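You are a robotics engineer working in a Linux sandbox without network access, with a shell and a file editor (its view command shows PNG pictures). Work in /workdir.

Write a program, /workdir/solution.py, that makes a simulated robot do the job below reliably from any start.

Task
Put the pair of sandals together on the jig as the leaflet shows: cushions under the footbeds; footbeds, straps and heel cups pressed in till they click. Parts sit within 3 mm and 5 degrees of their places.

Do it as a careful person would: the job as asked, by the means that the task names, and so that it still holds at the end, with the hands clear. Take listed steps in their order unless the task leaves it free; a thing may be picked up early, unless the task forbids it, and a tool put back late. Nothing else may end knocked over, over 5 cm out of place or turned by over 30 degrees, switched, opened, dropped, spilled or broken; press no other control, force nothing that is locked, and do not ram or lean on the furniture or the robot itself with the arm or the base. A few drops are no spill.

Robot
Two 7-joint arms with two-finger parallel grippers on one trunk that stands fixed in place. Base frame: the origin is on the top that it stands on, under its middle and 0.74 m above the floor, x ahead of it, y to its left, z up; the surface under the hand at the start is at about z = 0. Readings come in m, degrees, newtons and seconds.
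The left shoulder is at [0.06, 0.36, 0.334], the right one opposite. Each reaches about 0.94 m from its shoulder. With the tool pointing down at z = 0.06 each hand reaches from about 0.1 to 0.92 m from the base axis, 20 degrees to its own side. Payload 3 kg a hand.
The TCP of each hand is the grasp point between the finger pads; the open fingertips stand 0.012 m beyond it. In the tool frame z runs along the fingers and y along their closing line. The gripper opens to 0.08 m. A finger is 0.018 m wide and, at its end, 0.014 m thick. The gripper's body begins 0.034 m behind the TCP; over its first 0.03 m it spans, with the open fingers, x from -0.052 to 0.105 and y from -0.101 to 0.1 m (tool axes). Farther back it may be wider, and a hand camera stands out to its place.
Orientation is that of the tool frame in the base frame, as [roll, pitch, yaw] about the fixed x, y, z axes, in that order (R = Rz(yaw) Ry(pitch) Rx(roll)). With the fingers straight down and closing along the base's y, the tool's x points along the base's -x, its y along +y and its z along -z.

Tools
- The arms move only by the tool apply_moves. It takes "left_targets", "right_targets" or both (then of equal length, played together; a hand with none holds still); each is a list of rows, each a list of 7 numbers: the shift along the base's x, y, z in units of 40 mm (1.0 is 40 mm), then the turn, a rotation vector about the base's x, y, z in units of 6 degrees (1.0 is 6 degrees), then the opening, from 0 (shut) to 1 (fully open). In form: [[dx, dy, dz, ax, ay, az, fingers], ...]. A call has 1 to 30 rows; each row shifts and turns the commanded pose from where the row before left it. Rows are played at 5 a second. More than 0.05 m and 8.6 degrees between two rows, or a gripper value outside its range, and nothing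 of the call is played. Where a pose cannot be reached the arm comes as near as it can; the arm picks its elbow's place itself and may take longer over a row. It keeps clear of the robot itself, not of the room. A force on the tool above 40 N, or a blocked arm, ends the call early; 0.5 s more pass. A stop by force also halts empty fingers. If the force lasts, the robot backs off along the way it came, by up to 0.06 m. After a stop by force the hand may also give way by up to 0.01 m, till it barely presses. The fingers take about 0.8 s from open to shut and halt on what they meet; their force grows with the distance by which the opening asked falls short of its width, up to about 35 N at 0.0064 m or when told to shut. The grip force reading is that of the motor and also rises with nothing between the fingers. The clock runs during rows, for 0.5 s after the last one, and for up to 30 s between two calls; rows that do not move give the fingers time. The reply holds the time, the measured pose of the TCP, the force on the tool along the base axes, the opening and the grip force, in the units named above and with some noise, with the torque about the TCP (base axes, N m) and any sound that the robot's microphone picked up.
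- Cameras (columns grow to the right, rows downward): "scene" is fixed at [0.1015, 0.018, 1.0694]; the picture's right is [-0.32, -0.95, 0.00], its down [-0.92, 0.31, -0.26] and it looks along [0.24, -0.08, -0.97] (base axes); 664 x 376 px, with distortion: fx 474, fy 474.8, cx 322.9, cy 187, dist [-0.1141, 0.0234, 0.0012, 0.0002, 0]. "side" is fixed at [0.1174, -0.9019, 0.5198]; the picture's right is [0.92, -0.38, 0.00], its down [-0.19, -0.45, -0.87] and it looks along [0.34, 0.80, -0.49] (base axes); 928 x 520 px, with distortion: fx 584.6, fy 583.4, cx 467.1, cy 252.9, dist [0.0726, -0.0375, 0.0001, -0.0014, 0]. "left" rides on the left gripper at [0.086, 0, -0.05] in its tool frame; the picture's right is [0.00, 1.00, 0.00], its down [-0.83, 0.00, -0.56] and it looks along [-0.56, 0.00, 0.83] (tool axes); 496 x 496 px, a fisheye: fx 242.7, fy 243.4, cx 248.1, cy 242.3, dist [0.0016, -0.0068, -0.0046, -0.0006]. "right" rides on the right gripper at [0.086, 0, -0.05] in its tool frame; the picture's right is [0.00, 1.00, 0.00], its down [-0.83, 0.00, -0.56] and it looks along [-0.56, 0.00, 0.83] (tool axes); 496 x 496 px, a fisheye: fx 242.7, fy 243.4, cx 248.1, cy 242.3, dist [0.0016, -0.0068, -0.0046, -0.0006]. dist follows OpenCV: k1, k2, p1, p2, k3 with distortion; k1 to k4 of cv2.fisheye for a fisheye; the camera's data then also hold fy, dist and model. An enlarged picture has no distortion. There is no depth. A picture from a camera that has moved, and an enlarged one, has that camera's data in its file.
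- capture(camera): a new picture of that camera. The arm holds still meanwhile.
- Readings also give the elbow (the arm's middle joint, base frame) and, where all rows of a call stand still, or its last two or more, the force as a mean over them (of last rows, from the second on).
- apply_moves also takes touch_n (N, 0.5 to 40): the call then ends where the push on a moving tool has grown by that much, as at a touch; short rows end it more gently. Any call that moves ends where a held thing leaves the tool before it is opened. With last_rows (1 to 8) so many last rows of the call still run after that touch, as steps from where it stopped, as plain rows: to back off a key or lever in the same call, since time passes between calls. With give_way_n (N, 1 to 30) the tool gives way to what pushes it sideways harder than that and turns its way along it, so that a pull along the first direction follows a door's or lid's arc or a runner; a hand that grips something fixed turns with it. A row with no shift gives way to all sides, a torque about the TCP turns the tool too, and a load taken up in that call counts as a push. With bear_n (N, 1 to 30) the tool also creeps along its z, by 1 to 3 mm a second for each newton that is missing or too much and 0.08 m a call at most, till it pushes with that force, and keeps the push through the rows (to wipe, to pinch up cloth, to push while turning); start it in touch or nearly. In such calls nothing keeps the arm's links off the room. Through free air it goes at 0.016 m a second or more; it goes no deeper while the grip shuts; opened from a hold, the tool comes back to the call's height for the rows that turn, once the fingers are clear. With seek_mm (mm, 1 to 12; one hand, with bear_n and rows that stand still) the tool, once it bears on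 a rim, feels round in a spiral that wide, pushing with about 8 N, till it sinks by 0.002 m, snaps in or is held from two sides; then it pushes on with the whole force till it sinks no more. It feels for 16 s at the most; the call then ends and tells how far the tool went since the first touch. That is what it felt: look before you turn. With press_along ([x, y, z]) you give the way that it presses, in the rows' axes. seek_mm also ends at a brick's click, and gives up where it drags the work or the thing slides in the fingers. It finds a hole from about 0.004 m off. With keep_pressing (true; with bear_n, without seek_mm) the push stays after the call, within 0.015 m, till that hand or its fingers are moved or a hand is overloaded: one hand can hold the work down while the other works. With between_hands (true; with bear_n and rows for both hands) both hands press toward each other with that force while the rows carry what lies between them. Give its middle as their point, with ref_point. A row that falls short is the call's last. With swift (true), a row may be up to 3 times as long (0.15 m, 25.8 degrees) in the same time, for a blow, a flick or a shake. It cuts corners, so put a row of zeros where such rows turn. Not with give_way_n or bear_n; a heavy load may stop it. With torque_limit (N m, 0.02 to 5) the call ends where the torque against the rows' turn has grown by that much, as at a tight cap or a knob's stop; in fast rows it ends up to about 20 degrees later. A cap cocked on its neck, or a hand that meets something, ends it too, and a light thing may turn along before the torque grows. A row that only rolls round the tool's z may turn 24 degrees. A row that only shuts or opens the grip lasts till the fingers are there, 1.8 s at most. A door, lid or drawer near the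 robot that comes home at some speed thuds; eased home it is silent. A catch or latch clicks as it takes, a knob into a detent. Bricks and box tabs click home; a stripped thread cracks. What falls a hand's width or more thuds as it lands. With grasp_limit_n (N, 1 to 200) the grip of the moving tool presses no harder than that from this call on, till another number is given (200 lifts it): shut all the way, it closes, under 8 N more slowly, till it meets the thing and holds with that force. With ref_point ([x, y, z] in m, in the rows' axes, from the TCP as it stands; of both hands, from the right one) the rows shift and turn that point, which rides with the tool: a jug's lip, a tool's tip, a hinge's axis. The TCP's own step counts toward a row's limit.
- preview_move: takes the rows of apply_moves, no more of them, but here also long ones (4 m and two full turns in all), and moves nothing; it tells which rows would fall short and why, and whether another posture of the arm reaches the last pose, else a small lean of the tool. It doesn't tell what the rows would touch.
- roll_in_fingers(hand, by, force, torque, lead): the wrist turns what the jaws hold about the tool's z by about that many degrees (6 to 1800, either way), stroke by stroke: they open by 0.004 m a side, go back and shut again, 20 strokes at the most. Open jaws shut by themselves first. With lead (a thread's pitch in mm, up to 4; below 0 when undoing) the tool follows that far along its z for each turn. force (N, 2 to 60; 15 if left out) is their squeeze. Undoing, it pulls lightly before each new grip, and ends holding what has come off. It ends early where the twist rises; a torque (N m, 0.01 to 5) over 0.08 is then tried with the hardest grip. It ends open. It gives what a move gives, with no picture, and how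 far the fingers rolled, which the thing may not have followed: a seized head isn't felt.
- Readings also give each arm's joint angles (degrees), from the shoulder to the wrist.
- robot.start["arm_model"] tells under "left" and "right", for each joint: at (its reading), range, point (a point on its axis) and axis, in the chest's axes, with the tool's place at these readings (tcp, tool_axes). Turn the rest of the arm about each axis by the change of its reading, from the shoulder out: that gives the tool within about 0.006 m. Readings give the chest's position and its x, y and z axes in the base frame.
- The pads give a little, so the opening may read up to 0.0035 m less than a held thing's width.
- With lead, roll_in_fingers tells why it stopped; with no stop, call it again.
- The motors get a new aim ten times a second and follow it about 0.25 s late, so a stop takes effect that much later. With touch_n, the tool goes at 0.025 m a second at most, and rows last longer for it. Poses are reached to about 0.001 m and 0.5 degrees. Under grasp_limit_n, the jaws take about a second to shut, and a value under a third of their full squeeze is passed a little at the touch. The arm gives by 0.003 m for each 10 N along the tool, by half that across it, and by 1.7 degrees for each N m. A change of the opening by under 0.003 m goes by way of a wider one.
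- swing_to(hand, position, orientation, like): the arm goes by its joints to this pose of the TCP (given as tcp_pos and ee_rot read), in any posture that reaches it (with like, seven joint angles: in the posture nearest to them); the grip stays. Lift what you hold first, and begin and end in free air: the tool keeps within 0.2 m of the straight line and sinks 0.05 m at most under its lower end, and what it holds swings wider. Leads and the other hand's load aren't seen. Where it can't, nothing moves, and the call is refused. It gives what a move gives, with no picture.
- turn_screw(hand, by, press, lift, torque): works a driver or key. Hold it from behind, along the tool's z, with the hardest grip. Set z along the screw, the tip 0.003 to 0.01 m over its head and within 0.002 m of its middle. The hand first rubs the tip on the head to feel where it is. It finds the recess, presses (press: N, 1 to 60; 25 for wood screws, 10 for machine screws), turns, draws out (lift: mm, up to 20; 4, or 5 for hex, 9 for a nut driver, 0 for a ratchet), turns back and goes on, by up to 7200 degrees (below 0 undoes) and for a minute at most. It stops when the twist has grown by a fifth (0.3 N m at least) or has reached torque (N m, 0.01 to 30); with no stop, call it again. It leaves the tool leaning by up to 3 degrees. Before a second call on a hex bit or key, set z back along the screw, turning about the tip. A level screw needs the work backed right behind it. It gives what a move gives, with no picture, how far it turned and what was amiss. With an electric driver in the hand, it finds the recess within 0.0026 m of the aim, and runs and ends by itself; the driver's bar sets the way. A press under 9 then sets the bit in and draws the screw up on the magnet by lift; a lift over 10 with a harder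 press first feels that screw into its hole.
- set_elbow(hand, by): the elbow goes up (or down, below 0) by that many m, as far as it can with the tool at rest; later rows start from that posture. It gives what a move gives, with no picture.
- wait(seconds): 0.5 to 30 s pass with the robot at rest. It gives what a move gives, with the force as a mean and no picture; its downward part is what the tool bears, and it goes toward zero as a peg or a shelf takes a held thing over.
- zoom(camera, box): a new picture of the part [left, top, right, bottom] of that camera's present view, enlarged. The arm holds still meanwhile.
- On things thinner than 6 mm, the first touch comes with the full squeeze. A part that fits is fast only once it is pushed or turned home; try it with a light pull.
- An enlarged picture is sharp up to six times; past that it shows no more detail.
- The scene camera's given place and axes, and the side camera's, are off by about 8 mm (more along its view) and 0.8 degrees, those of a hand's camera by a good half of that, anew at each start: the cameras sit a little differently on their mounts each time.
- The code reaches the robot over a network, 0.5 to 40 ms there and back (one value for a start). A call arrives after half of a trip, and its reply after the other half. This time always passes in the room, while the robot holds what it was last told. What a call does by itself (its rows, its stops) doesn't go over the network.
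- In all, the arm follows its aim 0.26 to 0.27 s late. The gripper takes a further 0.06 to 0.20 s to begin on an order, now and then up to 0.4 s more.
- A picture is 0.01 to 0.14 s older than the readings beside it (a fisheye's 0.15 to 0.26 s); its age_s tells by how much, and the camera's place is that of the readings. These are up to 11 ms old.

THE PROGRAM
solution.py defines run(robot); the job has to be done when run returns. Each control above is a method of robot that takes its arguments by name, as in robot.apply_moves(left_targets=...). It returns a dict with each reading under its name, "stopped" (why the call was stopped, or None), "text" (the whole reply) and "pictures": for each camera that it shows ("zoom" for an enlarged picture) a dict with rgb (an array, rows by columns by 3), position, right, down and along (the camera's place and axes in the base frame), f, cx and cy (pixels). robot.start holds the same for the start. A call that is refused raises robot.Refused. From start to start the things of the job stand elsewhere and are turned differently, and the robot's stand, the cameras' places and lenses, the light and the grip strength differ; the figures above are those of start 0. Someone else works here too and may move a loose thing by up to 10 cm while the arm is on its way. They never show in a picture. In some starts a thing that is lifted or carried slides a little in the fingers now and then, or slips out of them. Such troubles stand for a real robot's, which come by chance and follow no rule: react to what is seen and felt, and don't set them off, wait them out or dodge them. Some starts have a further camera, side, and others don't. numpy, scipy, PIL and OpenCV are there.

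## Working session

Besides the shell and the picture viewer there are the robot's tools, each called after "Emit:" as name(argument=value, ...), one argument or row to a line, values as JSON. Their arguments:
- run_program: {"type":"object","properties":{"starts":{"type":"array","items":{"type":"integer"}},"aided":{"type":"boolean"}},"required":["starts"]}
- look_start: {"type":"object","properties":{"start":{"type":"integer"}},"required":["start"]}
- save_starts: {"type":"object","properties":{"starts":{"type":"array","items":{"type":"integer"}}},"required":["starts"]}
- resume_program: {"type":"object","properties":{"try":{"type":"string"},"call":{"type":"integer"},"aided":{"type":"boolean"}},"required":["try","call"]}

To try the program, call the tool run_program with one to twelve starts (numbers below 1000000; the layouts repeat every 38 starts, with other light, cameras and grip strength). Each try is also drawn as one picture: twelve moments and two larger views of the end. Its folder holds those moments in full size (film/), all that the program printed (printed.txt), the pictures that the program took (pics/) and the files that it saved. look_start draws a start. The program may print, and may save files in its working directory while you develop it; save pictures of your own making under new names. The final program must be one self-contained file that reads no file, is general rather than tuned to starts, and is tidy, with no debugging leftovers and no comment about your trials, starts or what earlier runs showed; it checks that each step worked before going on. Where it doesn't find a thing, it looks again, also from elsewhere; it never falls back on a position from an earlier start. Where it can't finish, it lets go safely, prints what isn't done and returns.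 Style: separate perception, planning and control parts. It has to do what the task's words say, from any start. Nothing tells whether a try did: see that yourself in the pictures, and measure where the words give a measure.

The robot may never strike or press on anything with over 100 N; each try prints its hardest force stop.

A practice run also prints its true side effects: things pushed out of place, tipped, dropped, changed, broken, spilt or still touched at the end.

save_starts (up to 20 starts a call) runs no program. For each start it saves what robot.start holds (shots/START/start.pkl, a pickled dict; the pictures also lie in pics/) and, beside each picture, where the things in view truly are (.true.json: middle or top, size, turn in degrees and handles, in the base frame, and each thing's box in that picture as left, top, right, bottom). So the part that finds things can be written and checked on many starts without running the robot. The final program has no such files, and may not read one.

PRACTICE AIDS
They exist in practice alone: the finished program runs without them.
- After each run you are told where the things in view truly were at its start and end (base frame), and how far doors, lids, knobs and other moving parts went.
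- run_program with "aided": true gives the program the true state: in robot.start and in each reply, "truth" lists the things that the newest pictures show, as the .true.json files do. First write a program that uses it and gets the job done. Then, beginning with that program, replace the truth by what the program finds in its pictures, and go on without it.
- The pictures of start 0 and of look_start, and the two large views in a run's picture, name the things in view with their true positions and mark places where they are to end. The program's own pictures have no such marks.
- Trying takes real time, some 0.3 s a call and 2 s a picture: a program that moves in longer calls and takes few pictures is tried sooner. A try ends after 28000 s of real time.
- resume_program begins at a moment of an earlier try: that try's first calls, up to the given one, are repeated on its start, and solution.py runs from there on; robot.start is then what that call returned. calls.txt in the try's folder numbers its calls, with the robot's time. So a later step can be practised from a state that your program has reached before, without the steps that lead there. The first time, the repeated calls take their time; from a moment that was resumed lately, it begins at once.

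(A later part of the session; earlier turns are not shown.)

```bash
cd /workdir/dev/src; cat 40_kin.py 45_plan.py
```

```text
# ======================================================================================================================
# Planning
# ======================================================================================================================


class Terrain:
    """A height map of all that a hand has to keep clear of."""
    CELL = 2 * MM
    CORNER = np.array([-0.3, -1.15])
    SIZE = np.array([650, 1150])

    def __init__(self, points):
        self.height = np.zeros(self.SIZE, np.float32)
        np.maximum.at(self.height, self.cells(points), points[:, 2])
        self._grown = {}

    @classmethod
    def cells(cls, points):
        index = np.clip(((points[..., :2] - cls.CORNER) / cls.CELL).astype(int), 0, cls.SIZE - 1)
        return index[..., 0], index[..., 1]

    def grown(self, margin):
        if margin not in self._grown:
            cells = round(margin / self.CELL)
            square = round(0.45 * cells)
            height = cv2.dilate(self.height, np.ones((2 * square + 1,) * 2, np.uint8))
            cross = cv2.getStructuringElement(cv2.MORPH_CROSS, (3, 3))
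            self._grown[margin] = cv2.dilate(height, cross, iterations=cells - square)
        return self._grown[margin]

    def headroom(self, points, margin):
        """How far each point is above the highest thing within a margin around it."""
        return points[..., 2] - self.grown(margin)[self.cells(points)]


class Chain:
    """The kinematics of one arm, and balls that cover its links."""
    UPPER, BEND, FORE, WRIST, HAND = 0.316, 0.0825, 0.384, 0.088, 0.207
    LINKS = ((2, (0, 0, 0)), (1, (0, 0, 0)), (2, (0, 0, UPPER)), (1, (BEND, 0, 0)), (2, (-BEND, 0, FORE)),
             (1, (0, 0, 0)), (2, (-WRIST, 0, HAND)))
    # Each ball: the joint that carries it, its place in that joint's frame and its radius, in mm.
    BALLS = np.array([
        (1, 0, 77, 0, 65), (1, 0, -77, 0, 65), (1, 0, 0, 0, 62), (1, 0, 0, 110, 60), (1, 0, 0, 210, 60),
        (3, 0, 50, 0, 62), (3, 0, -50, 0, 62), (3, -82, 0, 90, 60), (3, -82, 0, 180, 58),
        (4, 0, 75, -100, 35), (4, 0, -75, -100, 35), (4, 0, 75, 0, 52), (4, 0, -75, 0, 52), (5, 0, 0, 0, 50),
        (6, 0, 0, -225, 46), (6, 0, 0, -180, 46), (6, 0, 0, -130, 46), (6, -62, 0, -125, 27),
        (6, 0, 66, -70, 40), (6, 0, -66, -70, 40), (6, -12, 0, -68, 42), (6, 88, 0, -65, 24),
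        (6, 0, 35, -15, 14), (6, 0, -35, -15, 14)])
    RADII = BALLS[:, 4] * MM
    SHOULDER, BEYOND_SHOULDER, BEYOND_ELBOW = slice(0, 3), slice(5, 17), slice(11, None)
    COLUMN = MM * np.array([(0, 0, -90, 57), (0, 0, -150, 57), (0, 0, -210, 58), (0, 0, -280, 62), (-75, 0, -285, 72)])

    def __init__(self, model, chest):
        self.shoulder = np.add(model["point"][0], chest)
        sense = np.sign(model["axis"][0][2])
        self.signs = np.array([sense, 1, sense, 1, sense, 1, sense])
        self.limits = np.sort(np.radians(model["range"]) * self.signs[:, None], axis=1)
        self.column = self.COLUMN + np.append(self.shoulder, 0)

    def joints(self, postures):
        """The places and the axes of all joints' frames; the last one is the tool's."""
        postures = np.atleast_2d(postures)
        places, axes = [], []
        place, rotation = np.tile(self.shoulder, (len(postures), 1)), np.eye(3)
        for (axis, offset), angle in zip(self.LINKS, postures.T):
            place, rotation = place + rotation @ np.array(offset, float), rotation @ turn(axis, angle)
            places.append(place)
            axes.append(rotation)
        return np.stack(places, 1), np.stack(axes, 1)

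    def tool(self, posture):
        places, axes = self.joints(posture)
        return frame(places[0, -1], axes[0, -1])

    def balls(self, postures):
        places, axes = self.joints(postures)
        joint = self.BALLS[:, 0]
        return places[:, joint] + np.einsum("nkij,kj->nki", axes[:, joint], self.BALLS[:, 1:4] * MM)

    def postures(self, tool):
        """All postures that give a tool pose, in closed form for each of many angles of the last joint."""
        q7 = np.arange(*self.limits[6], 3 * DEG)
        hand = tool[:3, :3] @ turn(2, -q7)
        wrist = carry(tool, (0, 0, -self.HAND)) + self.WRIST * hand[:, :, 0]
        back = np.einsum("nji,nj->ni", hand, self.shoulder - wrist)
        upper, fore = np.hypot(self.BEND, self.UPPER), np.hypot(self.BEND, self.FORE)
        found = []
        with np.errstate(invalid="ignore", divide="ignore"):
            q4 = (np.arctan(self.BEND / self.UPPER) + np.arctan(self.BEND / self.FORE)
                  + np.arccos((dot(back, back) - upper ** 2 - fore ** 2) / (2 * upper * fore)))
            folded = -(np.array([-self.BEND, 0, self.FORE]) + turn(1, -q4) @ np.array([self.BEND, 0, self.UPPER]))
            for wrist_side, shoulder_side in product((1, -1), repeat=2):
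                q6 = (wrist_side * np.arccos(folded[:, 2] / np.hypot(back[:, 0], back[:, 2]))
                      - np.arctan2(back[:, 0], back[:, 2]))
                rolled = np.einsum("nij,nj->ni", turn(1, q6), back)
                q5 = np.arctan2(0, folded[:, 0]) - np.arctan2(rolled[:, 1], rolled[:, 0])
                arm = hand @ turn(1, -q6) @ turn(2, -q5) @ turn(1, -q4)
                q1 = np.arctan2(shoulder_side * arm[:, 1, 2], shoulder_side * arm[:, 0, 2])
                q2 = shoulder_side * np.arccos(arm[:, 2, 2].clip(-1, 1))
                q3 = np.arctan2(shoulder_side * arm[:, 2, 1], -shoulder_side * arm[:, 2, 0])
                q5, q6 = (np.array([q5, q6]) + np.pi) % (2 * np.pi) - np.pi
                found.append(np.c_[q1, q2, q3, q4, q5, q6, q7])
            found = np.concatenate(found)
            return found[(self.slack(found) > 2 * DEG).all(1)]

    def slack(self, postures):
        """How far each joint is from the nearer of its ends."""
        return np.minimum(postures - self.limits[:, 0], self.limits[:, 1] - postures)


def gap(centres, radii, other_centres, other_radii):
    """The least distance between two sets of balls, for each of many arrangements."""
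    apart = length(centres[..., :, None, :] - other_centres[..., None, :, :])
    return (apart - radii[:, None] - other_radii).min((-1, -2))


def travel(a, b):
    """A measure of the time that it takes to go between postures."""
    change = np.abs(a - b)
    return change.max(-1) + 0.2 * change.sum(-1)


class Pilot:
    """Finds postures and ways for one arm, clear of the terrain, the camera's pole and both arms."""
    POLE = np.array([(0, 0, height, 0.045) for height in np.arange(0.03, 1.1, 0.06)])
    HAND_SKIN = thinned(np.concatenate([finger_skin(0), finger_skin(0.04), finger_skin(WIDEST), PALM_SKIN]), 0.014)

    def __init__(self, chain, terrain, other_chain, other_posture):
        self.chain, self.terrain = chain, terrain
        other_arm = np.c_[other_chain.balls(other_posture)[0], Chain.RADII + 0.05]
        self.fixtures = np.concatenate([self.POLE, other_chain.column, other_arm])

    def body_gap(self, postures, margin=0.006):
        """The least distance from the robot's own body and from the terrain."""
        balls, radii, column = self.chain.balls(postures), Chain.RADII, self.chain.column
        near, far, links = Chain.SHOULDER, Chain.BEYOND_ELBOW, Chain.BEYOND_SHOULDER
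        return np.min([gap(balls[:, far], radii[far], balls[:, near], radii[near]),
                       gap(balls[:, far], radii[far], column[:, :3], column[:, 3]),
                       gap(balls[:, 5:], radii[5:], self.fixtures[:, :3], self.fixtures[:, 3]),
                       (self.terrain.headroom(balls[:, links], 0.054 + 2 * margin) - radii[links]).min(1) + 0.01], axis=0)

    def rated_postures(self, tool):
        """The usable postures for a tool pose, and how awkward each is."""
        postures = self.chain.postures(tool)
        if not len(postures):
            return postures, np.zeros(0)
        elbow = self.chain.joints(postures)[0][:, 3, 2]
        cost = ((4 / (self.chain.slack(postures) / DEG + 1)).sum(1) + 5 * (elbow.max() - elbow)
                + np.abs(postures) @ (0, 0, 0.12, 0, 0.3, 0, 0) + 3 * (postures[:, 5] < 0))
        best = np.argsort(cost)[:90]
        room = self.body_gap(postures[best])
        usable = room > 0.012
        return postures[best][usable], cost[best][usable] + 2 * np.clip(1 - room[usable] / 0.05, 0, 1) ** 2

    def entry(self, low, high):
        """The postures at the high pose from which the tool can go straight to the low one, with their costs."""
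        shift, _ = difference(low, high)
        steps = max(1, round(length(shift) / 0.04))
        postures, cost = self.rated_postures(low)
        for step in range(1, steps + 1):
            if not len(postures):
                break
            above, above_cost = self.rated_postures(frame(shift * step / steps) @ low)
            jump = (np.abs(above[:, None] - postures) * (0.4, 1, 0.4, 1, 1, 1, 1)).max(-1)
            cost = np.where(jump < 22 * DEG, np.maximum(above_cost[:, None], cost), np.inf).min(1) + 0.05 * above_cost
            postures, cost = above[np.isfinite(cost)], cost[np.isfinite(cost)]
        return postures, cost

    def spare_room(self, postures, skin, margin):
        """For each posture, by how much the hand and the arm have more room than they need."""
        places, axes = self.chain.joints(postures)
        points = skin @ axes[:, -1].transpose(0, 2, 1) + places[:, -1:]
        return np.c_[self.terrain.headroom(points, margin).min(1) - margin, self.body_gap(postures, margin) - 0.008]

    def leg_is_clear(self, start, end, skin, margin, cramped=False):
        """Whether a swing is safe; a cramped one may start with too little room as long as it loses no more."""
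        postures = np.linspace(start, end, int(np.abs(end - start) @ (22, 26, 14, 20, 8, 10, 4)) + 3)
        tcp = self.chain.joints(postures)[0][:, -1]
        straight = np.linspace(tcp[0], tcp[-1], len(tcp))
        if length(tcp - straight).max() > 0.15 or tcp[:, 2].min() < straight[:, 2].min() - 0.035:
            return False
        room = self.spare_room(postures, skin, margin)
        return (room[1:] > cramped * np.minimum(np.maximum.accumulate(room)[:-1] - 2 * MM, 0)).all()

    def waypoints(self, start, end, random):
        """Postures through which a way may lead: above both ends, between them and scattered around."""
        found = []
        for posture in (start, end):
            tool = self.chain.tool(posture)
            outward = unit((tool[:3, 3] - self.chain.shoulder) * (1, 1, 0))
            for up, out in ((0.03, 0), (0.06, 0), (0.12, 0), (0.02, 0.06), (0.06, -0.08)):
                options = self.chain.postures(frame(out * outward) @ raised(tool, up))
                if len(options):
                    found.append(options[travel(options, posture).argmin()])
        lift = DEG * np.array([0, -10, 0, -14, 0, 0, 0])
        found += [start + share * (end - start) + up * lift for share in (0.25, 0.5, 0.75) for up in (0, 0.5, 1, 2)]
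        found += [start + random.random() * (end - start) + random.uniform(0, 3) * lift + random.normal(0, 0.3, 7)
                  for _ in range(30)]
        return np.clip(found, self.chain.limits[:, 0] + 5 * DEG, self.chain.limits[:, 1] - 5 * DEG)

    def way(self, start, end, load, random, direct=True):
        """The postures to swing through, with the points of a load given in the tool frame; None if there is no way."""
        skin = np.concatenate([self.HAND_SKIN, load])
        if direct and self.leg_is_clear(start, end, skin, 0.018):
            return [end]
        for margin, cramped in ((0.018, False), (0.012, False), (0.006, False), (0.006, True)):
            nodes = self.waypoints(start, end, random)
            nodes = np.vstack([start, end, nodes[self.spare_room(nodes, skin, margin).min(1) > 0]])
            costs = travel(nodes[:, None], nodes) + 0.4
            costs[0, 1] *= direct
            checked = set()
            while len(checked) < 250:
                before = dijkstra(costs, indices=0, return_predecessors=True)[1]
                if before[1] < 0:
                    break
                route = [1]
                while route[0]:
                    route.insert(0, before[route[0]])
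                legs = list(zip(route, route[1:]))
                for a, b in set(legs) - checked:
                    checked.add((a, b))
                    costs[a, b] *= self.leg_is_clear(nodes[a], nodes[b], skin, margin, cramped)
                if all(costs[leg] for leg in legs):
                    return list(nodes[route[1:]])
        return None


PARKED = DEG * np.array([0, -25, 0, 100, 0, 105, 0])
# A stop of the hand: the tool's pose, how far the fingers may open there, how far above it the swings begin and end,
# the postures for that upper pose with their costs, and the cost of the whole.
Stop = namedtuple("Stop", "tool opening lift postures costs cost")
# A transfer of a part, held by one of its holds, from where it lies to a goal pose.
Transfer = namedtuple("Transfer", "cost hand part hold pick goal")
# A pose in which a part is let go over the origin, and the one in which it then comes to rest.
Landing = namedtuple("Landing", "cost pose rest")
# The same at a place of the table, with the hand's stop there.
Berth = namedtuple("Berth", "cost stop pose rest")


def other_hand(hand):
    return HANDS[hand == HANDS[0]]


def cheapest(options):
    return min(filter(None, options), key=lambda option: option.cost, default=None)


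def repetition(transfer, failed):
    """A cost for taking or putting a part as in transfers that failed."""
    def alike(a, b):
        return length(difference(a, b)[1]) < 0.2

    return sum(3 * (old.hand == transfer.hand and alike(old.pick.tool, transfer.pick.tool)) + 2 * alike(old.goal, transfer.goal)
               for old in failed if old.part is transfer.part)


def overhangs(part, tool, opening, leeway):
    """Whether a hand that rises from a pose would catch on a part."""
    skin = carry(inverse(tool), part.skin[::2])
    boxes = hand_boxes(opening + leeway)
    boxes[:len(PALM_BOXES), 1, 2] += 2.5 * MM - leeway
    return any(np.less(*crossing(skin, skin - 0.2 * tool[2, :3], *box)).any() for box in boxes[::-1])


def landings(kind, in_hand):
    """Ways to let go of a held part on the table, so that it lies in one of its rests or tips into it from a lean."""
    for index, rest in enumerate(rests(kind)):
        axis = unit(np.cross(Z, rest[:3, :3] @ in_hand[2, :3]))
        rotations = Rotation.from_rotvec(np.outer(np.arange(100) * DEG, axis)).as_matrix() @ rest[:3, :3]
        heights = ((kind.shape.centroid - kind.shape.edges[:, 0]) @ rotations[:, 2].T).max(0)
        crest = np.argmax(np.append(heights, 0) < np.maximum.accumulate(np.append(heights, 0)) - 0.05 * MM)
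        for degrees in range(int(0.55 * crest) + 1):
            pose = resting(kind, rotations[degrees])
            tool = pose @ inverse(in_hand)
            if carry(tool, PALM_SKIN)[:, 2].min() > 4 * MM and carry(tool, finger_skin(WIDEST / 2))[:, 2].min() > MM:
                if lean(tool) > np.pi - Planner.STEEPEST:
                    yield Landing(20 * bool(index) + 6 * degrees / crest + 2 * (1 + tool[2, 2]), pose, rest)
                    break


class Planner:
    """Plans where a hand takes, puts and looks at things, with the other arm parked and some things left out."""
    TILTS = DEG * np.array([0, 14, -14, 23, -23, 28, -28, 32, -32, 40, -40, 48, -48, 53, -53, 58, -58])
    SPARES = ((14 * MM, 0), (10 * MM, 0.3), (7 * MM, 1.5))
    STEEPEST = 66 * DEG

    def __init__(self, chains, scene, *left_out):
        self.chains, self.scene, self.things = chains, scene, scene.others(*left_out)
        self.terrain = Terrain(scene.points(*left_out))
        self.pilots = {hand: Pilot(chains[hand], self.terrain, chains[other_hand(hand)], PARKED) for hand in HANDS}
        self._entries = {}

    def room(self, tool, part, hold, leeway=0):
        """The opening with which the hand fits around a part, and a cost for how tight it is; None if it doesn't fit."""
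        palm, width = carry(tool, PALM_SKIN), hold.width * MM
        if lean(tool) < np.pi - self.STEEPEST or self.terrain.headroom(palm, 4 * MM).min() < 2.5 * MM - leeway:
            return None
        for spare, cost in self.SPARES:
            opening = min(width + spare, WIDEST)
            fingers = carry(tool, np.concatenate([finger_skin(opening), finger_skin(width + 5 * MM)]))
            if self.terrain.headroom(fingers, 2 * MM).min() > MM - leeway and not overhangs(part, tool, opening, leeway):
                tight = [self.terrain.headroom(palm, margin * MM).min() < 4 * MM for margin in (8, 12, 18)]
                return opening, cost + 0.5 * sum(tight)
        return None

    def stop(self, hand, tool, part, hold, leeway=0):
        """How a hand gets to a pose at which it holds a part; None where it can't."""
        room = self.room(tool, part, hold, leeway)
        if room is None:
            return None
        skin, hand_skin = part.sparse_skin, carry(tool, Pilot.HAND_SKIN)
        depth = max(skin[:, 2].max() - hand_skin[:, 2].min(), -self.terrain.headroom(np.r_[skin, hand_skin], 18 * MM).min())
        lift = np.clip(depth + 26 * MM, 0.05, 0.14)
        key = (hand, *np.round(tool[:3, 3] / 0.004), *np.round(tool[:3, :2].ravel(), 1))
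        if key not in self._entries:
            self._entries[key] = self.pilots[hand].entry(tool, raised(tool, lift))
        postures, costs = self._entries[key]
        if not len(postures):
            return None
        hidden = 1 - in_sight(skin + 15 * MM * Z, carry(tool, CAMERA_MOUNT[:3, 3]) + 15 * MM * Z, self.things).mean()
        return Stop(tool, room[0], lift, postures, costs, room[1] + costs.min() + 2 * hidden)

    def grasps(self, part, holds):
        """Ways to take a part, the easiest first: a cost, the hold and the tool poses that fit, from the deepest on."""
        count = max(2, part.kind.turns)
        options = [(hold.cost + 4.5 * abs(tilt), hold, tilt) for hold in holds for tilt in self.TILTS]
        for cost, hold, tilt in sorted(options, key=lambda option: option[0]):
            point = carry(part.pose, np.multiply(hold.point, MM))
            rises = MM * np.arange(hold.rise, min(11.6 / np.cos(tilt), 9 / abs(np.sin(tilt) + 1e-9)), 0.7)
            axes = turn(2, 2 * np.pi * np.arange(count) / count) @ hold.axis if count == ROUND else [hold.axis, -hold.axis]
            for axis in axes @ part.pose[:3, :3].T:
                if abs(axis[2]) < 0.7:
                    down = unit(axis * axis[2] - Z)
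                    rotation = np.transpose([np.cross(axis, down), axis, down]) @ turn(1, tilt)
                    tools = [frame(point - rise * down, rotation) for rise in rises]
                    yield cost + 2 * abs(axis[2]), hold, filter(partial(self.room, part=part, hold=hold), tools)

    def to_seat(self, part, seat, failed):
        """The easiest transfer of a part to its seat, unlike those that failed; None if there is none."""
        best, kind = None, part.kind
        goals = [Thing(kind, pose) for pose in twins(kind, raised(seat, kind.drop * MM))]
        moves = [goal.pose @ inverse(part.pose) for goal in goals]
        for cost, hold, tools in self.grasps(part, [hold for hold in kind.holds if hold.cost < FLIMSY]):
            if best and cost + 1.5 > best.cost:
                continue
            tool = next((tool for tool in tools if any(self.room(move @ tool, goal, hold) for move, goal in zip(moves, goals))), None)
            for hand in HANDS if tool is not None else ():
                pick = self.stop(hand, tool, part, hold)
                if pick is None or (best and cost + pick.cost + 0.7 > best.cost):
                    continue
                for move, goal in zip(moves, goals):
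                    if place := self.stop(hand, move @ tool, goal, hold):
                        transfer = Transfer(cost + pick.cost + place.cost + 3 * (1 + place.tool[2, 2]), hand, part, hold, pick, goal.pose)
                        best = cheapest([best, transfer._replace(cost=transfer.cost + repetition(transfer, failed))])
        return best

    def relay(self, part, failed):
        """The easiest transfer of a part to a free place elsewhere, upright if that can be; None if there is none."""
        options = []
        for cost, hold, tools in self.grasps(part, part.kind.holds):
            for tool in islice(tools, 1):
                if landing := cheapest(landings(part.kind, inverse(tool) @ part.pose)):
                    options.append((cost + landing.cost, hold, tool))
        best, spots = None, [spot for spot in self.free_spots if length(spot - part.middle) > 0.13]
        for (cost, hold, tool), hand in product(sorted(options, key=lambda option: option[0]), HANDS):
            if best and cost + 1.5 > best.cost:
                break
            pick = self.stop(hand, tool, part, hold)
            if pick and (berth := self.berth(hand, part.kind, hold, inverse(tool) @ part.pose, spots)):
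                transfer = Transfer(cost + pick.cost + berth.cost, hand, part, hold, pick, berth.pose)
                best = cheapest([best, transfer._replace(cost=transfer.cost + repetition(transfer, failed))])
        return best

    @cached_property
    def bare(self):
        return cKDTree(self.scene.bare)

    @cached_property
    def free_spots(self):
        """Some spots of bare table, those first that are well clear of all else, near the jig and in easy reach."""
        jig = self.scene.all_of(JIG)[0].middle
        spots = lattice(np.arange(0.16, 0.62, 0.02), jig[1] + np.arange(-0.5, 0.5, 0.02), [0])
        spots = spots[(self.bare.query(spots)[0] < 5 * MM) & (self.terrain.headroom(spots, 0.03) == 0)]
        strain = np.min([np.abs(length((spots - chain.shoulder)[:, :2]) - 0.48) + 0.3 * length(jig - chain.shoulder)
                         for chain in self.chains.values()], axis=0)
        crowd = sum(np.sqrt(-self.terrain.headroom(spots, margin).clip(-0.3)) for margin in (0.06, 0.09, 0.12, 0.18))
        return spread_out(spots[np.argsort(strain + 0.3 * length(spots - jig) + 0.5 * crowd)], 0.05, 20)

    def berth(self, hand, kind, hold, in_hand, spots):
        """How a hand can let go of a part that it holds at the first of some spots that will do; None if none does."""
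        for landing, spot in product(sorted(landings(kind, in_hand), key=lambda option: option.cost), spots):
            options = []
            for place in [frame(spot, rotation) for rotation in turn(2, np.arange(12) * 30 * DEG)]:
                pose, rest = place @ landing.pose, place @ landing.rest
                shadow = Thing(kind, rest).sparse_skin * (1, 1, 0)
                bare = self.bare.query(shadow + 15 * MM * unit(shadow - spot))[0] < 8 * MM
                if bare.mean() > 0.95 and self.terrain.headroom(shadow, 18 * MM).min() == 0:
                    if stop := self.stop(hand, pose @ inverse(in_hand), Thing(kind, pose), hold):
                        options.append(Berth(stop.cost, stop, pose, rest))
            if options:
                return cheapest(options)
        return None

    def clearance(self, part, failed):
        """A relay of a loose neighbour that keeps the hands from a part; None if that wouldn't help."""
        def distance(other):
            return cKDTree(other.sparse_skin).query(part.middle)[0]

        neighbours = sorted((other for other in self.scene.loose(*KINDS) if other is not part), key=distance)[:4]
        for count in range(1, len(neighbours) + 1):
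            if Planner(self.chains, self.scene, part, *neighbours[:count]).relay(part, ()):
                relays = (Planner(self.chains, self.scene, other).relay(other, failed) for other in neighbours[count - 1::-1])
                return next(filter(None, relays), None)
        return None

    def outlook(self, hand, point, distance, earlier=()):
        """Postures, with their costs, from which a hand's camera sees a point, unlike the earlier tool poses."""
        def traits(tool):
            lens = carry(tool, CAMERA_MOUNT[:3, 3])
            return np.r_[tool[:3, 0], 2 * unit(point - lens) @ tool[:3, :3], 2 * unit(point - lens)]

        options, pilot, known = [], self.pilots[hand], [traits(tool) for tool in earlier]
        for bearing, slant, yaw, pitch in DEG * lattice(range(0, 360, 45), (10, 25, 38), range(0, 360, 45), (0, 25)):
            sight, rotation = turn(2, bearing) @ turn(1, slant) @ Z, turn(2, yaw) @ DOWN @ turn(1, pitch)
            tool = frame(point + distance * sight - rotation @ CAMERA_MOUNT[:3, 3], rotation)
            aside, below, _ = -sight @ rotation @ CAMERA_MOUNT[:3, :3]
            if np.hypot(aside, below + 0.2) < 0.36:
                novelty = min((length(traits(tool) - other) for other in known), default=0)
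                options.append((abs(slant - 25 * DEG) + 0.3 * pitch - novelty, tool, sight))
        found = []
        for cost, tool, sight in sorted(options, key=lambda option: option[0]):
            ray = point + np.linspace(0.1, distance, 12)[:, None] * sight
            if min(self.terrain.headroom(carry(tool, Pilot.HAND_SKIN), 0.03).min() - 0.03,
                   self.terrain.headroom(ray, 18 * MM).min()) > 0:
                postures, costs = pilot.rated_postures(tool)
                if len(postures) and gap(ray, np.zeros(len(ray)), pilot.chain.column[:, :3], pilot.chain.column[:, 3]) > 0:
                    found.append((postures, costs + 3 * cost))
            if len(found) == 6:
                break
        return tuple(map(np.concatenate, zip(*found))) or (np.zeros((0, 7)), np.zeros(0))

    def station(self, hand, y):
        """Postures, with their costs, from which a hand's camera looks down on a strip of the table."""
        rotation = turn(2, -np.sign(self.pilots[hand].chain.shoulder[1]) * 90 * DEG) @ DOWN @ turn(1, 20 * DEG)
        return self.pilots[hand].rated_postures(frame((0.42, y, 0.5) - rotation @ CAMERA_MOUNT[:3, 3], rotation))
```

```bash
cd /workdir/dev/src; cat 60_control.py 70_scout.py
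```

```text
# ======================================================================================================================
# Control
# ======================================================================================================================


class Setback(Exception):
    """A step didn't go as planned."""


class Body:
    """The robot, its latest readings, the sounds that it has heard and whether it has felt a held thing go."""

    def __init__(self, robot):
        self.robot, self.readings, self.sounds = robot, robot.start, []
        self.rested, self.let_slip = True, False

    def ask(self, control, **arguments):
        try:
            reply = getattr(self.robot, control)(**arguments)
        except self.robot.Refused as refusal:
            raise Setback(f"the robot refused a call ({refusal})") from refusal
        self.sounds += [line for line in reply["text"].splitlines() if line.startswith("heard")]
        return reply

    def call(self, control, **arguments):
        """Runs a control that gives readings, and tells why it was stopped, if it was."""
        self.readings = self.ask(control, **arguments)
        self.rested = control == "wait"
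        self.let_slip |= "left the tool" in (self.readings["stopped"] or "")
        return self.readings["stopped"]

    def rest(self):
        """Lets the arms come to rest, so that a picture, which is a little older than the readings, agrees with them."""
        if not self.rested:
            self.call("wait", seconds=0.5)

    def heard(self, sound):
        return sum(line.count(sound) for line in self.sounds)


class Arm:
    """One arm with its gripper and its camera."""
    ROW_SHIFT, ROW_TURN = 40 * MM, 6 * DEG

    def __init__(self, body, hand):
        start = body.robot.start
        self.body, self.hand, self.eye = body, hand, Eye()
        self.chain = Chain(start["arm_model"][hand], start["chest position"])
        self.finder = View(start["pictures"][hand], self.eye, self.tool, self.opening)
        self.fingers = 1.0

    def reading(self, name):
        return self.body.readings[f"{self.hand}_{name}"]

    @property
    def tool(self):
        return frame(self.reading("tcp_pos"), Rotation.from_euler("xyz", self.reading("ee_rot"), degrees=True).as_matrix())

    @property
    def posture(self):
        return np.radians(self.reading("joint angles")) * self.chain.signs

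    @property
    def opening(self):
        return self.reading("opening")

    @property
    def touches(self):
        return length(self.reading("wrist_force")) > 4.5

    def rows(self, shift=np.zeros(3), spin=np.zeros(3), count=1):
        return [[*(shift / count / self.ROW_SHIFT).tolist(), *(spin / count / self.ROW_TURN).tolist(), self.fingers]] * count

    def play(self, rows, **options):
        return self.body.call("apply_moves", **{f"{self.hand}_targets": rows}, **options)

    def move(self, target, step=25 * MM, **options):
        """Goes straight to a pose, by so much a row."""
        shift, spin = difference(self.tool, target)
        count = int(max(length(shift) / step, length(spin) / self.ROW_TURN)) + 1
        return self.play(self.rows(shift, spin, min(count, 30)), **options)

    def plunge(self, entry, depth, force):
        """Goes to a pose in one row, which strays the least, and then slowly further down till it touches."""
        rows = self.rows(*difference(self.tool, entry)) + self.rows(-depth * Z, count=1 + int(depth / (1.5 * MM)))
        return self.play(rows, touch_n=force)

    def settle(self, target, tolerance):
        """Corrects what a move has left over, till the tool is within a tolerance of a pose or touches something."""
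        for done in range(7):
            shift, spin = difference(self.tool, target)
            if self.touches or (length(shift * (1, 1, 0.4)) < tolerance and length(spin) < 0.5 * DEG):
                return
            if done > 2 and length(shift) > 4 * MM:
                raise Setback("the arm falls short of a pose")
            self.move(target, 12 * MM)

    def swing(self, posture, halvings=3):
        """Goes to a posture by the joints; where the robot refuses that, in halves."""
        tool = self.chain.tool(posture)
        angles = Rotation.from_matrix(tool[:3, :3]).as_euler("xyz", degrees=True)
        try:
            return self.body.call("swing_to", hand=self.hand, position=tool[:3, 3].tolist(), orientation=angles.tolist(),
                                  like=np.degrees(posture * self.chain.signs).tolist())
        except Setback:
            if not halvings:
                raise
        return self.swing((self.posture + posture) / 2, halvings - 1) or self.swing(posture, halvings - 1)

    def grip(self, opening):
        if abs(opening / WIDEST - self.fingers) > 0.01:
            self.fingers = float(np.clip(opening / WIDEST, 0, 1))
            self.play(self.rows())

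    def bear_down(self, force, rows, **options):
        return self.play(self.rows(count=rows), bear_n=force, press_along=[0, 0, -1], **options)

    def shows(self, points):
        self.finder.tool, self.finder.opening = self.tool, self.opening
        return self.finder.shows(points)

    def view(self, thing=None, margin=10 * MM):
        """A new picture, enlarged on a thing and a margin around it if one is given."""
        self.body.rest()
        box = np.r_[0, 0, self.finder.size]
        if thing is not None and self.shows(thing.sparse_skin).any():
            points = thing.sparse_skin[self.shows(thing.sparse_skin)]
            pixels = self.finder.project(np.concatenate([points + margin * way for way in (X, -X, Y, -Y, Z, -Z)]))
            box = np.r_[np.maximum(pixels.min(0) - 6, 0), np.minimum(pixels.max(0) + 6, self.finder.size)]
        if length(box[2:] - box[:2]) > 400:
            picture = self.body.ask("capture", camera=self.hand)["pictures"][self.hand]
        else:
            picture = self.body.ask("zoom", camera=self.hand, box=box.astype(int).tolist())["pictures"]["zoom"]
        return View(picture, self.eye, self.tool, self.opening)


# What a hand holds: the part, the hold that it has on it, and the part's pose in the tool frame.
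Load = namedtuple("Load", "part hold pose")


class Mover:
    """Moves one arm at a time along planned ways, with the other one parked, and keeps track of what it holds."""

    def __init__(self, robot, scene):
        self.body, self.scene = Body(robot), scene
        self.arms = {hand: Arm(self.body, hand) for hand in HANDS}
        self.chains = {hand: arm.chain for hand, arm in self.arms.items()}
        self.arm, self.load, self.random = self.arms[HANDS[0]], None, np.random.default_rng(0)

    def planner(self, *left_out):
        return Planner(self.chains, self.scene, *left_out)

    def take_turn(self, hand):
        if hand != self.arm.hand:
            self.park()
            self.arm = self.arms[hand]

    def park(self):
        if travel(self.arm.posture, PARKED) > 0.3:
            self.go(PARKED[None], np.zeros(1))

    def go(self, postures, costs):
        """Swings to the best of some postures that there is a way to."""
        arm, other = self.arm, self.arms[other_hand(self.arm.hand)]
        held = [self.load.part] if self.load else []
        pilot = Pilot(arm.chain, Terrain(self.scene.points(*held)), other.chain, other.posture)
        skin = carry(self.load.pose, held[0].kind.shape.sparse_skin) if held else np.zeros((0, 3))
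        costs, direct = costs + 0.25 * travel(postures, arm.posture), True
        for _ in range(4 if len(postures) else 0):
            end = postures[costs.argmin()]
            way = pilot.way(arm.posture, end, skin, self.random, direct)
            try:
                stopped = next(filter(None, map(arm.swing, way or ())), None)
            except Setback:
                way, stopped, direct = None, None, False
            self.check_load()
            if stopped:
                raise Setback(f"a swing ended early ({stopped})")
            if way:
                return
            costs = costs + 0.7 * (travel(postures, end) < 1)
        raise Setback("there is no way to a pose")

    @contextmanager
    def descent(self):
        """Whatever happens within, the hand goes straight up again to the height that it has now."""
        height = self.arm.tool[2, 3]
        try:
            yield
        finally:
            if self.arm.tool[2, 3] < height - 3 * MM:
                self.arm.move(raised(self.arm.tool, height - self.arm.tool[2, 3]))
        self.check_load()

    def check_load(self):
        """Brings the held part's pose up to date, and notices if it has left the fingers."""
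        if self.load:
            part, hold, pose = self.load
            part.pose = self.arm.tool @ pose
            if self.arm.opening < 0.5 * hold.width * MM - 2.5 * MM or self.body.let_slip:
                self.lose_load()

    def lose_load(self):
        part, self.load = self.load.part, None
        self.scene.lose(part)
        raise Setback(f"the {part.kind.name} slipped out of the fingers")


# ======================================================================================================================
# The job
# ======================================================================================================================


def merit(match):
    """How convincing a match is, or nothing where it doesn't show the part."""
    return match.edges + 0.5 * match.colour if match.edges > 0.5 and match.colour > 0.55 and match.sight > 0.4 else 0


class Scout:
    """Takes the cameras around and keeps the scene up to date with what they show."""
    STRIPS = (-0.2, -0.4, 0.0, -0.6, 0.2, -0.8, 0.4, -1.0, 0.6, 0.8, 1.0)
    AROUND_JIG = 0.55

    def __init__(self, mover, scene):
        self.mover, self.scene = mover, scene
        self.outlooks = []

    def go_to_strip(self, y):
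        hand = "left" if y > 0.05 else "right"
        self.mover.take_turn(hand)
        self.mover.arm.grip(WIDEST)
        self.mover.go(*self.mover.planner().station(hand, y))
        return np.array([0.36, y, 0]), (0.8, 0.28)

    def go_to_outlook(self, point, distance, hands=HANDS):
        """Brings a camera to bear on a point, from another side than the last times."""
        planner = self.mover.planner()
        for hand in sorted(hands, key=lambda name: name != self.mover.arm.hand):
            postures, costs = planner.outlook(hand, point, distance, self.outlooks[-4:])
            if len(postures):
                self.mover.take_turn(hand)
                self.mover.arm.grip(WIDEST)
                self.mover.go(postures, costs)
                self.outlooks.append(self.mover.arm.tool)
                return
        raise Setback("no camera can be brought to a place")

    def strips(self):
        """The strips of the table that are worth a look: all of them till the jig is found, then those around it."""
        for jig in self.scene.all_of(JIG):
            return sorted(y for y in self.STRIPS if abs(y - jig.middle[1]) < self.AROUND_JIG)
        return self.STRIPS

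    def get_bearings(self):
        """Finds the jig, learns how the cameras sit, maps all that stands around and finds the parts."""
        taken, self.scene.obstacles = {}, back_wall(self.scene.obstacles)
        while ahead := [y for y in self.strips() if y not in taken]:
            area, arm = self.go_to_strip(ahead[0]), self.mover.arm
            views = taken[ahead[0]] = [arm.view()]
            arm.eye.cast = colour_cast([first for first, *_ in taken.values() if first.eye is arm.eye])
            for shift in ((-0.04, 0, 0), (0.04, -0.04 * np.sign(ahead[0] - arm.chain.shoulder[1]), 0)):
                if self.scene.lacking(JIG):
                    self.discover(views[-1], [JIG], *area, loose=play(8, 8, 8, 0, 0, 8))
                arm.move(frame(shift) @ arm.tool)
                views.append(arm.view())
        if self.scene.lacking(JIG):
            raise Setback("the jig wasn't found")
        self.map_obstacles(taken.values())
        for hand in HANDS:
            self.calibrate(hand)
        self.map_obstacles(taken.values())
        self.survey(KINDS)

    def map_obstacles(self, groups):
        points = standing(np.concatenate([relief(views) for views in groups]))
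        for chain in self.mover.chains.values():
            points = points[(length((points - chain.shoulder)[:, :2]) > 0.12) | (points[:, 2] < 0.06)]
        self.scene.obstacles = np.concatenate([points, back_wall(points)])
        self.scene.bare = np.concatenate([bare_table(views[0], points) for views in groups])
        for thing in self.scene.things:
            self.account_for(thing)

    def account_for(self, thing):
        """Takes a thing's own points out of the obstacles."""
        scene, skin = self.scene, thing.skin
        near = cKDTree(skin[:, :2]).query(scene.obstacles[:, :2], distance_upper_bound=16 * MM)[0] < np.inf
        scene.obstacles = scene.obstacles[~near | (scene.obstacles[:, 2] > skin[:, 2].max() + 0.04)]
        scene.bare = np.concatenate([scene.bare, thinned(skin * (1, 1, 0), 4 * MM)])

    def calibrate(self, hand):
        """Learns how a camera sits on its hand, from pictures of the jig from several sides."""
        jig, arm, views = self.scene.all_of(JIG)[0], self.mover.arms[hand], []
        for distance in (0.3, 0.27, 0.36, 0.27, 0.3, 0.33, 0.24, 0.38, 0.3, 0.25):
            with suppress(Setback):
                self.go_to_outlook(jig.middle, distance, [hand])
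                views.append(arm.view(jig))
                if not arm.eye.cast.any():
                    arm.eye.cast = colour_cast([arm.view()])
            if len(views) >= 5:
                arm.eye.correction = np.eye(4)
                match = align(views, jig, [], play(10, 10, 0.3, 0, 0, 3), 14 * MM, mount_play=play(6, 6, 6, 0.7, 0.7, 0.7))
                if match.edges > 0.28:
                    jig.pose = match.pose
                    return
        raise Setback("the jig's pictures don't agree with each other")

    def survey(self, kinds):
        """Looks for parts all around the jig, and from lower down and other sides if some are still missing."""
        for y in self.strips():
            with suppress(Setback):
                area = self.go_to_strip(y)
                self.discover(self.mover.arm.view(), kinds, *area)
        for y, x in product(self.strips(), (0.12, 0.4, 0.62)):
            missing = [kind for kind in kinds if self.scene.lacking(kind)]
            if missing:
                with suppress(Setback):
                    self.search_near(np.array([x, y, 0]), missing)

    def discover(self, view, kinds, middle, size, loose=play(5, 5, 0.5, 0, 0, 8)):
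        """Searches an area of a picture for things that rest on the table, and checks each in an enlarged picture."""
        for kind in kinds:
            tried = []
            for score, pose in Search(view, kind, middle, size).proposals(rests(kind)):
                guess = Thing(kind, pose)
                if score < 0.55 or len(tried) == 3 or any(length(guess.middle - place) < 0.03 for place in tried):
                    continue
                if self.stands_apart(guess):
                    tried.append(guess.middle)
                    self.examine(guess, loose)

    def stands_apart(self, thing):
        core = carry(thing.pose, thing.kind.shape.core)
        return (Terrain(self.scene.skins()).headroom(core, 2 * MM) < np.minimum(core[:, 2], -MM)).mean() < 0.2

    def examine(self, guess, loose):
        view = self.mover.arm.view(guess, 20 * MM)
        rivals = next((pair.values() for pair in (SOLES, FOOTBEDS) if guess.kind in pair.values()), [guess.kind])
        found = [Thing(kind, match.pose, merit(match) - 0.05 * (lean(match.pose) > 0.5)) for kind in rivals
                 for match in Search(view, kind, guess.middle).matches(self.scene.things, loose) if merit(match)]
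        best = max(filter(self.stands_apart, found), key=lambda thing: thing.merit, default=None)
        if best:
            best.pose[2, 3] *= best.kind is not JIG
            self.admit(best)

    def admit(self, thing):
        self.scene.add(thing)
        if thing in self.scene.things:
            self.account_for(thing)

    def search_near(self, point, kinds):
        """Looks around a point for missing parts, however they lie and on whatever."""
        self.go_to_outlook(point, 0.3)
        view, finds = self.mover.arm.view(), []
        self.glance(view, point)
        for kind in kinds:
            for place in strays(view, kind, self.scene, point):
                stances = attitudes(kind, place[2])
                closer = self.mover.arm.view(Thing(kind, frame(place * (1, 1, 0)) @ stances[0]), kind.shape.radius)
                search = Search(closer, kind, place, [min(0.08, 2 * kind.shape.radius)] * 2)
                finds += [Thing(kind, pose, score) for score, pose in search.proposals(stances, 1) if score > 0.5]
        for guess in sorted(finds, key=lambda thing: -thing.merit)[:len(kinds) + 1]:
            if self.scene.lacking(guess.kind):
                self.study(guess)

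    def study(self, guess):
        """Looks at what may be a part from three sides, and takes it in if it is one."""
        kind, views = guess.kind, []
        for _ in range(3):
            self.go_to_outlook(guess.middle, 0.18 + kind.shape.radius)
            views.append(self.mover.arm.view(guess, 30 * MM))
        matches = [match for match in free_matches(views, kind, guess.middle, self.scene.things)
                   if merit(match) and self.is_possible(Thing(kind, match.pose))]
        if matches:
            best = max(matches, key=lambda match: merit(match) + 0.02 * match.pose[2, 2])
            if kind.turns == ROUND and best.pose[2, 2] < 0:
                best = best._replace(pose=best.pose @ frame(2 * kind.shape.middle, DOWN))
            for rest in rests(kind):
                tipped = np.cross(best.pose[:3, :3] @ rest[2, :3], Z)
                if best.pose[2, :3] @ rest[2, :3] > np.cos(6 * DEG):
                    middle = frame(carry(best.pose, kind.shape.middle))
                    level = Thing(kind, middle @ nudge([0, 0, 0, *tipped]) @ inverse(middle) @ best.pose)
                    match = align(views, level, self.scene.things, play(2, 2, 2, 0, 0, 3), 2 * MM)
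                    best = match if match.edges > best.edges - 0.03 else best
            self.admit(Thing(kind, best.pose, merit(best)))

    def is_possible(self, part):
        """Whether a part could lie so: on something, and neither in the table nor in a known thing."""
        core = carry(part.pose, part.kind.shape.core)
        within = np.any([thing.kind.shape.contains(carry(inverse(thing.pose), core)) for thing in self.scene.things], axis=0)
        hovering = Terrain(self.scene.points()).headroom(part.skin, 12 * MM).min()
        return within.mean() < 0.3 and part.skin[:, 2].min() > -4 * MM and hovering < 25 * MM

    def track(self, thing, loose=play(4, 4, 0.5, 0, 0, 6), reach=5 * MM):
        """Measures a thing anew in an enlarged picture; tells whether it was seen there."""
        match = align([self.mover.arm.view(thing)], thing, self.scene.others(thing), loose, reach)
        if match.edges < 0.42:
            return False
        self.scene.move(thing, match.pose)
        return True

    def glance(self, view, point):
        """Checks that the loose parts near a point still lie where they did, and looks for those that don't."""
        for part in self.scene.loose(*KINDS):
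            if length(part.middle - point) < 0.25:
                match = align([view], part, self.scene.others(part), play(3, 3, 0, 0, 0, 4), 3 * MM)
                if match.sight > 0.6 and match.edges < 0.35 and not self.track(part):
                    self.scene.lose(part)
                    self.discover(view, [part.kind], part.middle, (0.28, 0.28))

    def find_lost(self):
        """Searches around the places where parts were lost, from one side after the other."""
        for part in self.scene.lost[:]:
            self.scene.lost.remove(part)
            for _ in range(3):
                if self.scene.lacking(part.kind):
                    with suppress(Setback):
                        self.search_near(part.middle * (1, 1, 0), [part.kind])

    def measure_load(self):
        """Measures how the held part sits in the fingers, nearly as before unless it has clearly slid or swung.

        Tells whether it could be made out.
        """
        mover = self.mover
        mover.body.rest()
        mover.check_load()
        part, hold, _ = mover.load
        view, others = mover.arm.view(part), self.scene.others(part)
        pivot = frame(carry(part.pose, np.multiply(hold.point, MM)), view.tool[:3, :3])
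        match = align([view], part, others, play(0.4, 0.3, 0.4, 0.4, 1.5, 1), MM, pivot)
        for down, swing, reach in [(0, 0, 3), (0, 0, 8), (5, 0, 3), *product((0, 5), range(-48, 49, 6), [5])]:
            if match.edges < 0.6 or reach != 5:
                start = raised(pivot @ frame(rotation=turn(1, swing * DEG)) @ inverse(pivot) @ part.pose, -down * MM)
                slid = align([view], Thing(part.kind, start), others, play(3, 0.5, 3, 1, 7, 2), reach * MM, pivot)
                if slid.edges > match.edges + 0.07 and slid.sight > match.sight / 2:
                    match = slid
        if match.edges > 0.42:
            part.pose = match.pose
            mover.load = mover.load._replace(pose=inverse(view.tool) @ match.pose)
        elif mover.arm.opening < 1.5 * MM:
            mover.lose_load()
        return match.edges > 0.42

    def sits(self, part, views):
        """Whether pictures show a part flat in the seat where it is believed to be, rather than cocked on a rim."""
        seat, others, shape = part.pose, self.scene.others(part), part.kind.shape
        best = align(views, part, others, play(0.7, 0.7, 0.3, 0.3, 0.3, 0.5), 1.5 * MM)
        cocked = frame((4 * MM, 0, 5 * MM), turn(1, -part.kind.lead * MM / (1.7 * shape.radius)))
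        rivals = [seat @ frame(rotation=way) @ cocked @ frame(rotation=way.T) for way in turn(2, np.arange(8) * 45 * DEG)]
        matches = [align(views, Thing(part.kind, pose), others, play(2, 2, 1, 3, 3, 2), 3 * MM) for pose in rivals]
        best = max([best, *matches], key=lambda match: match.edges + 0.15 * (match is best))
        if best.edges < 0.42:
            self.scene.lose(part)
        part.pose = best.pose
        return best.edges >= 0.42 and is_at(part, seat)
```

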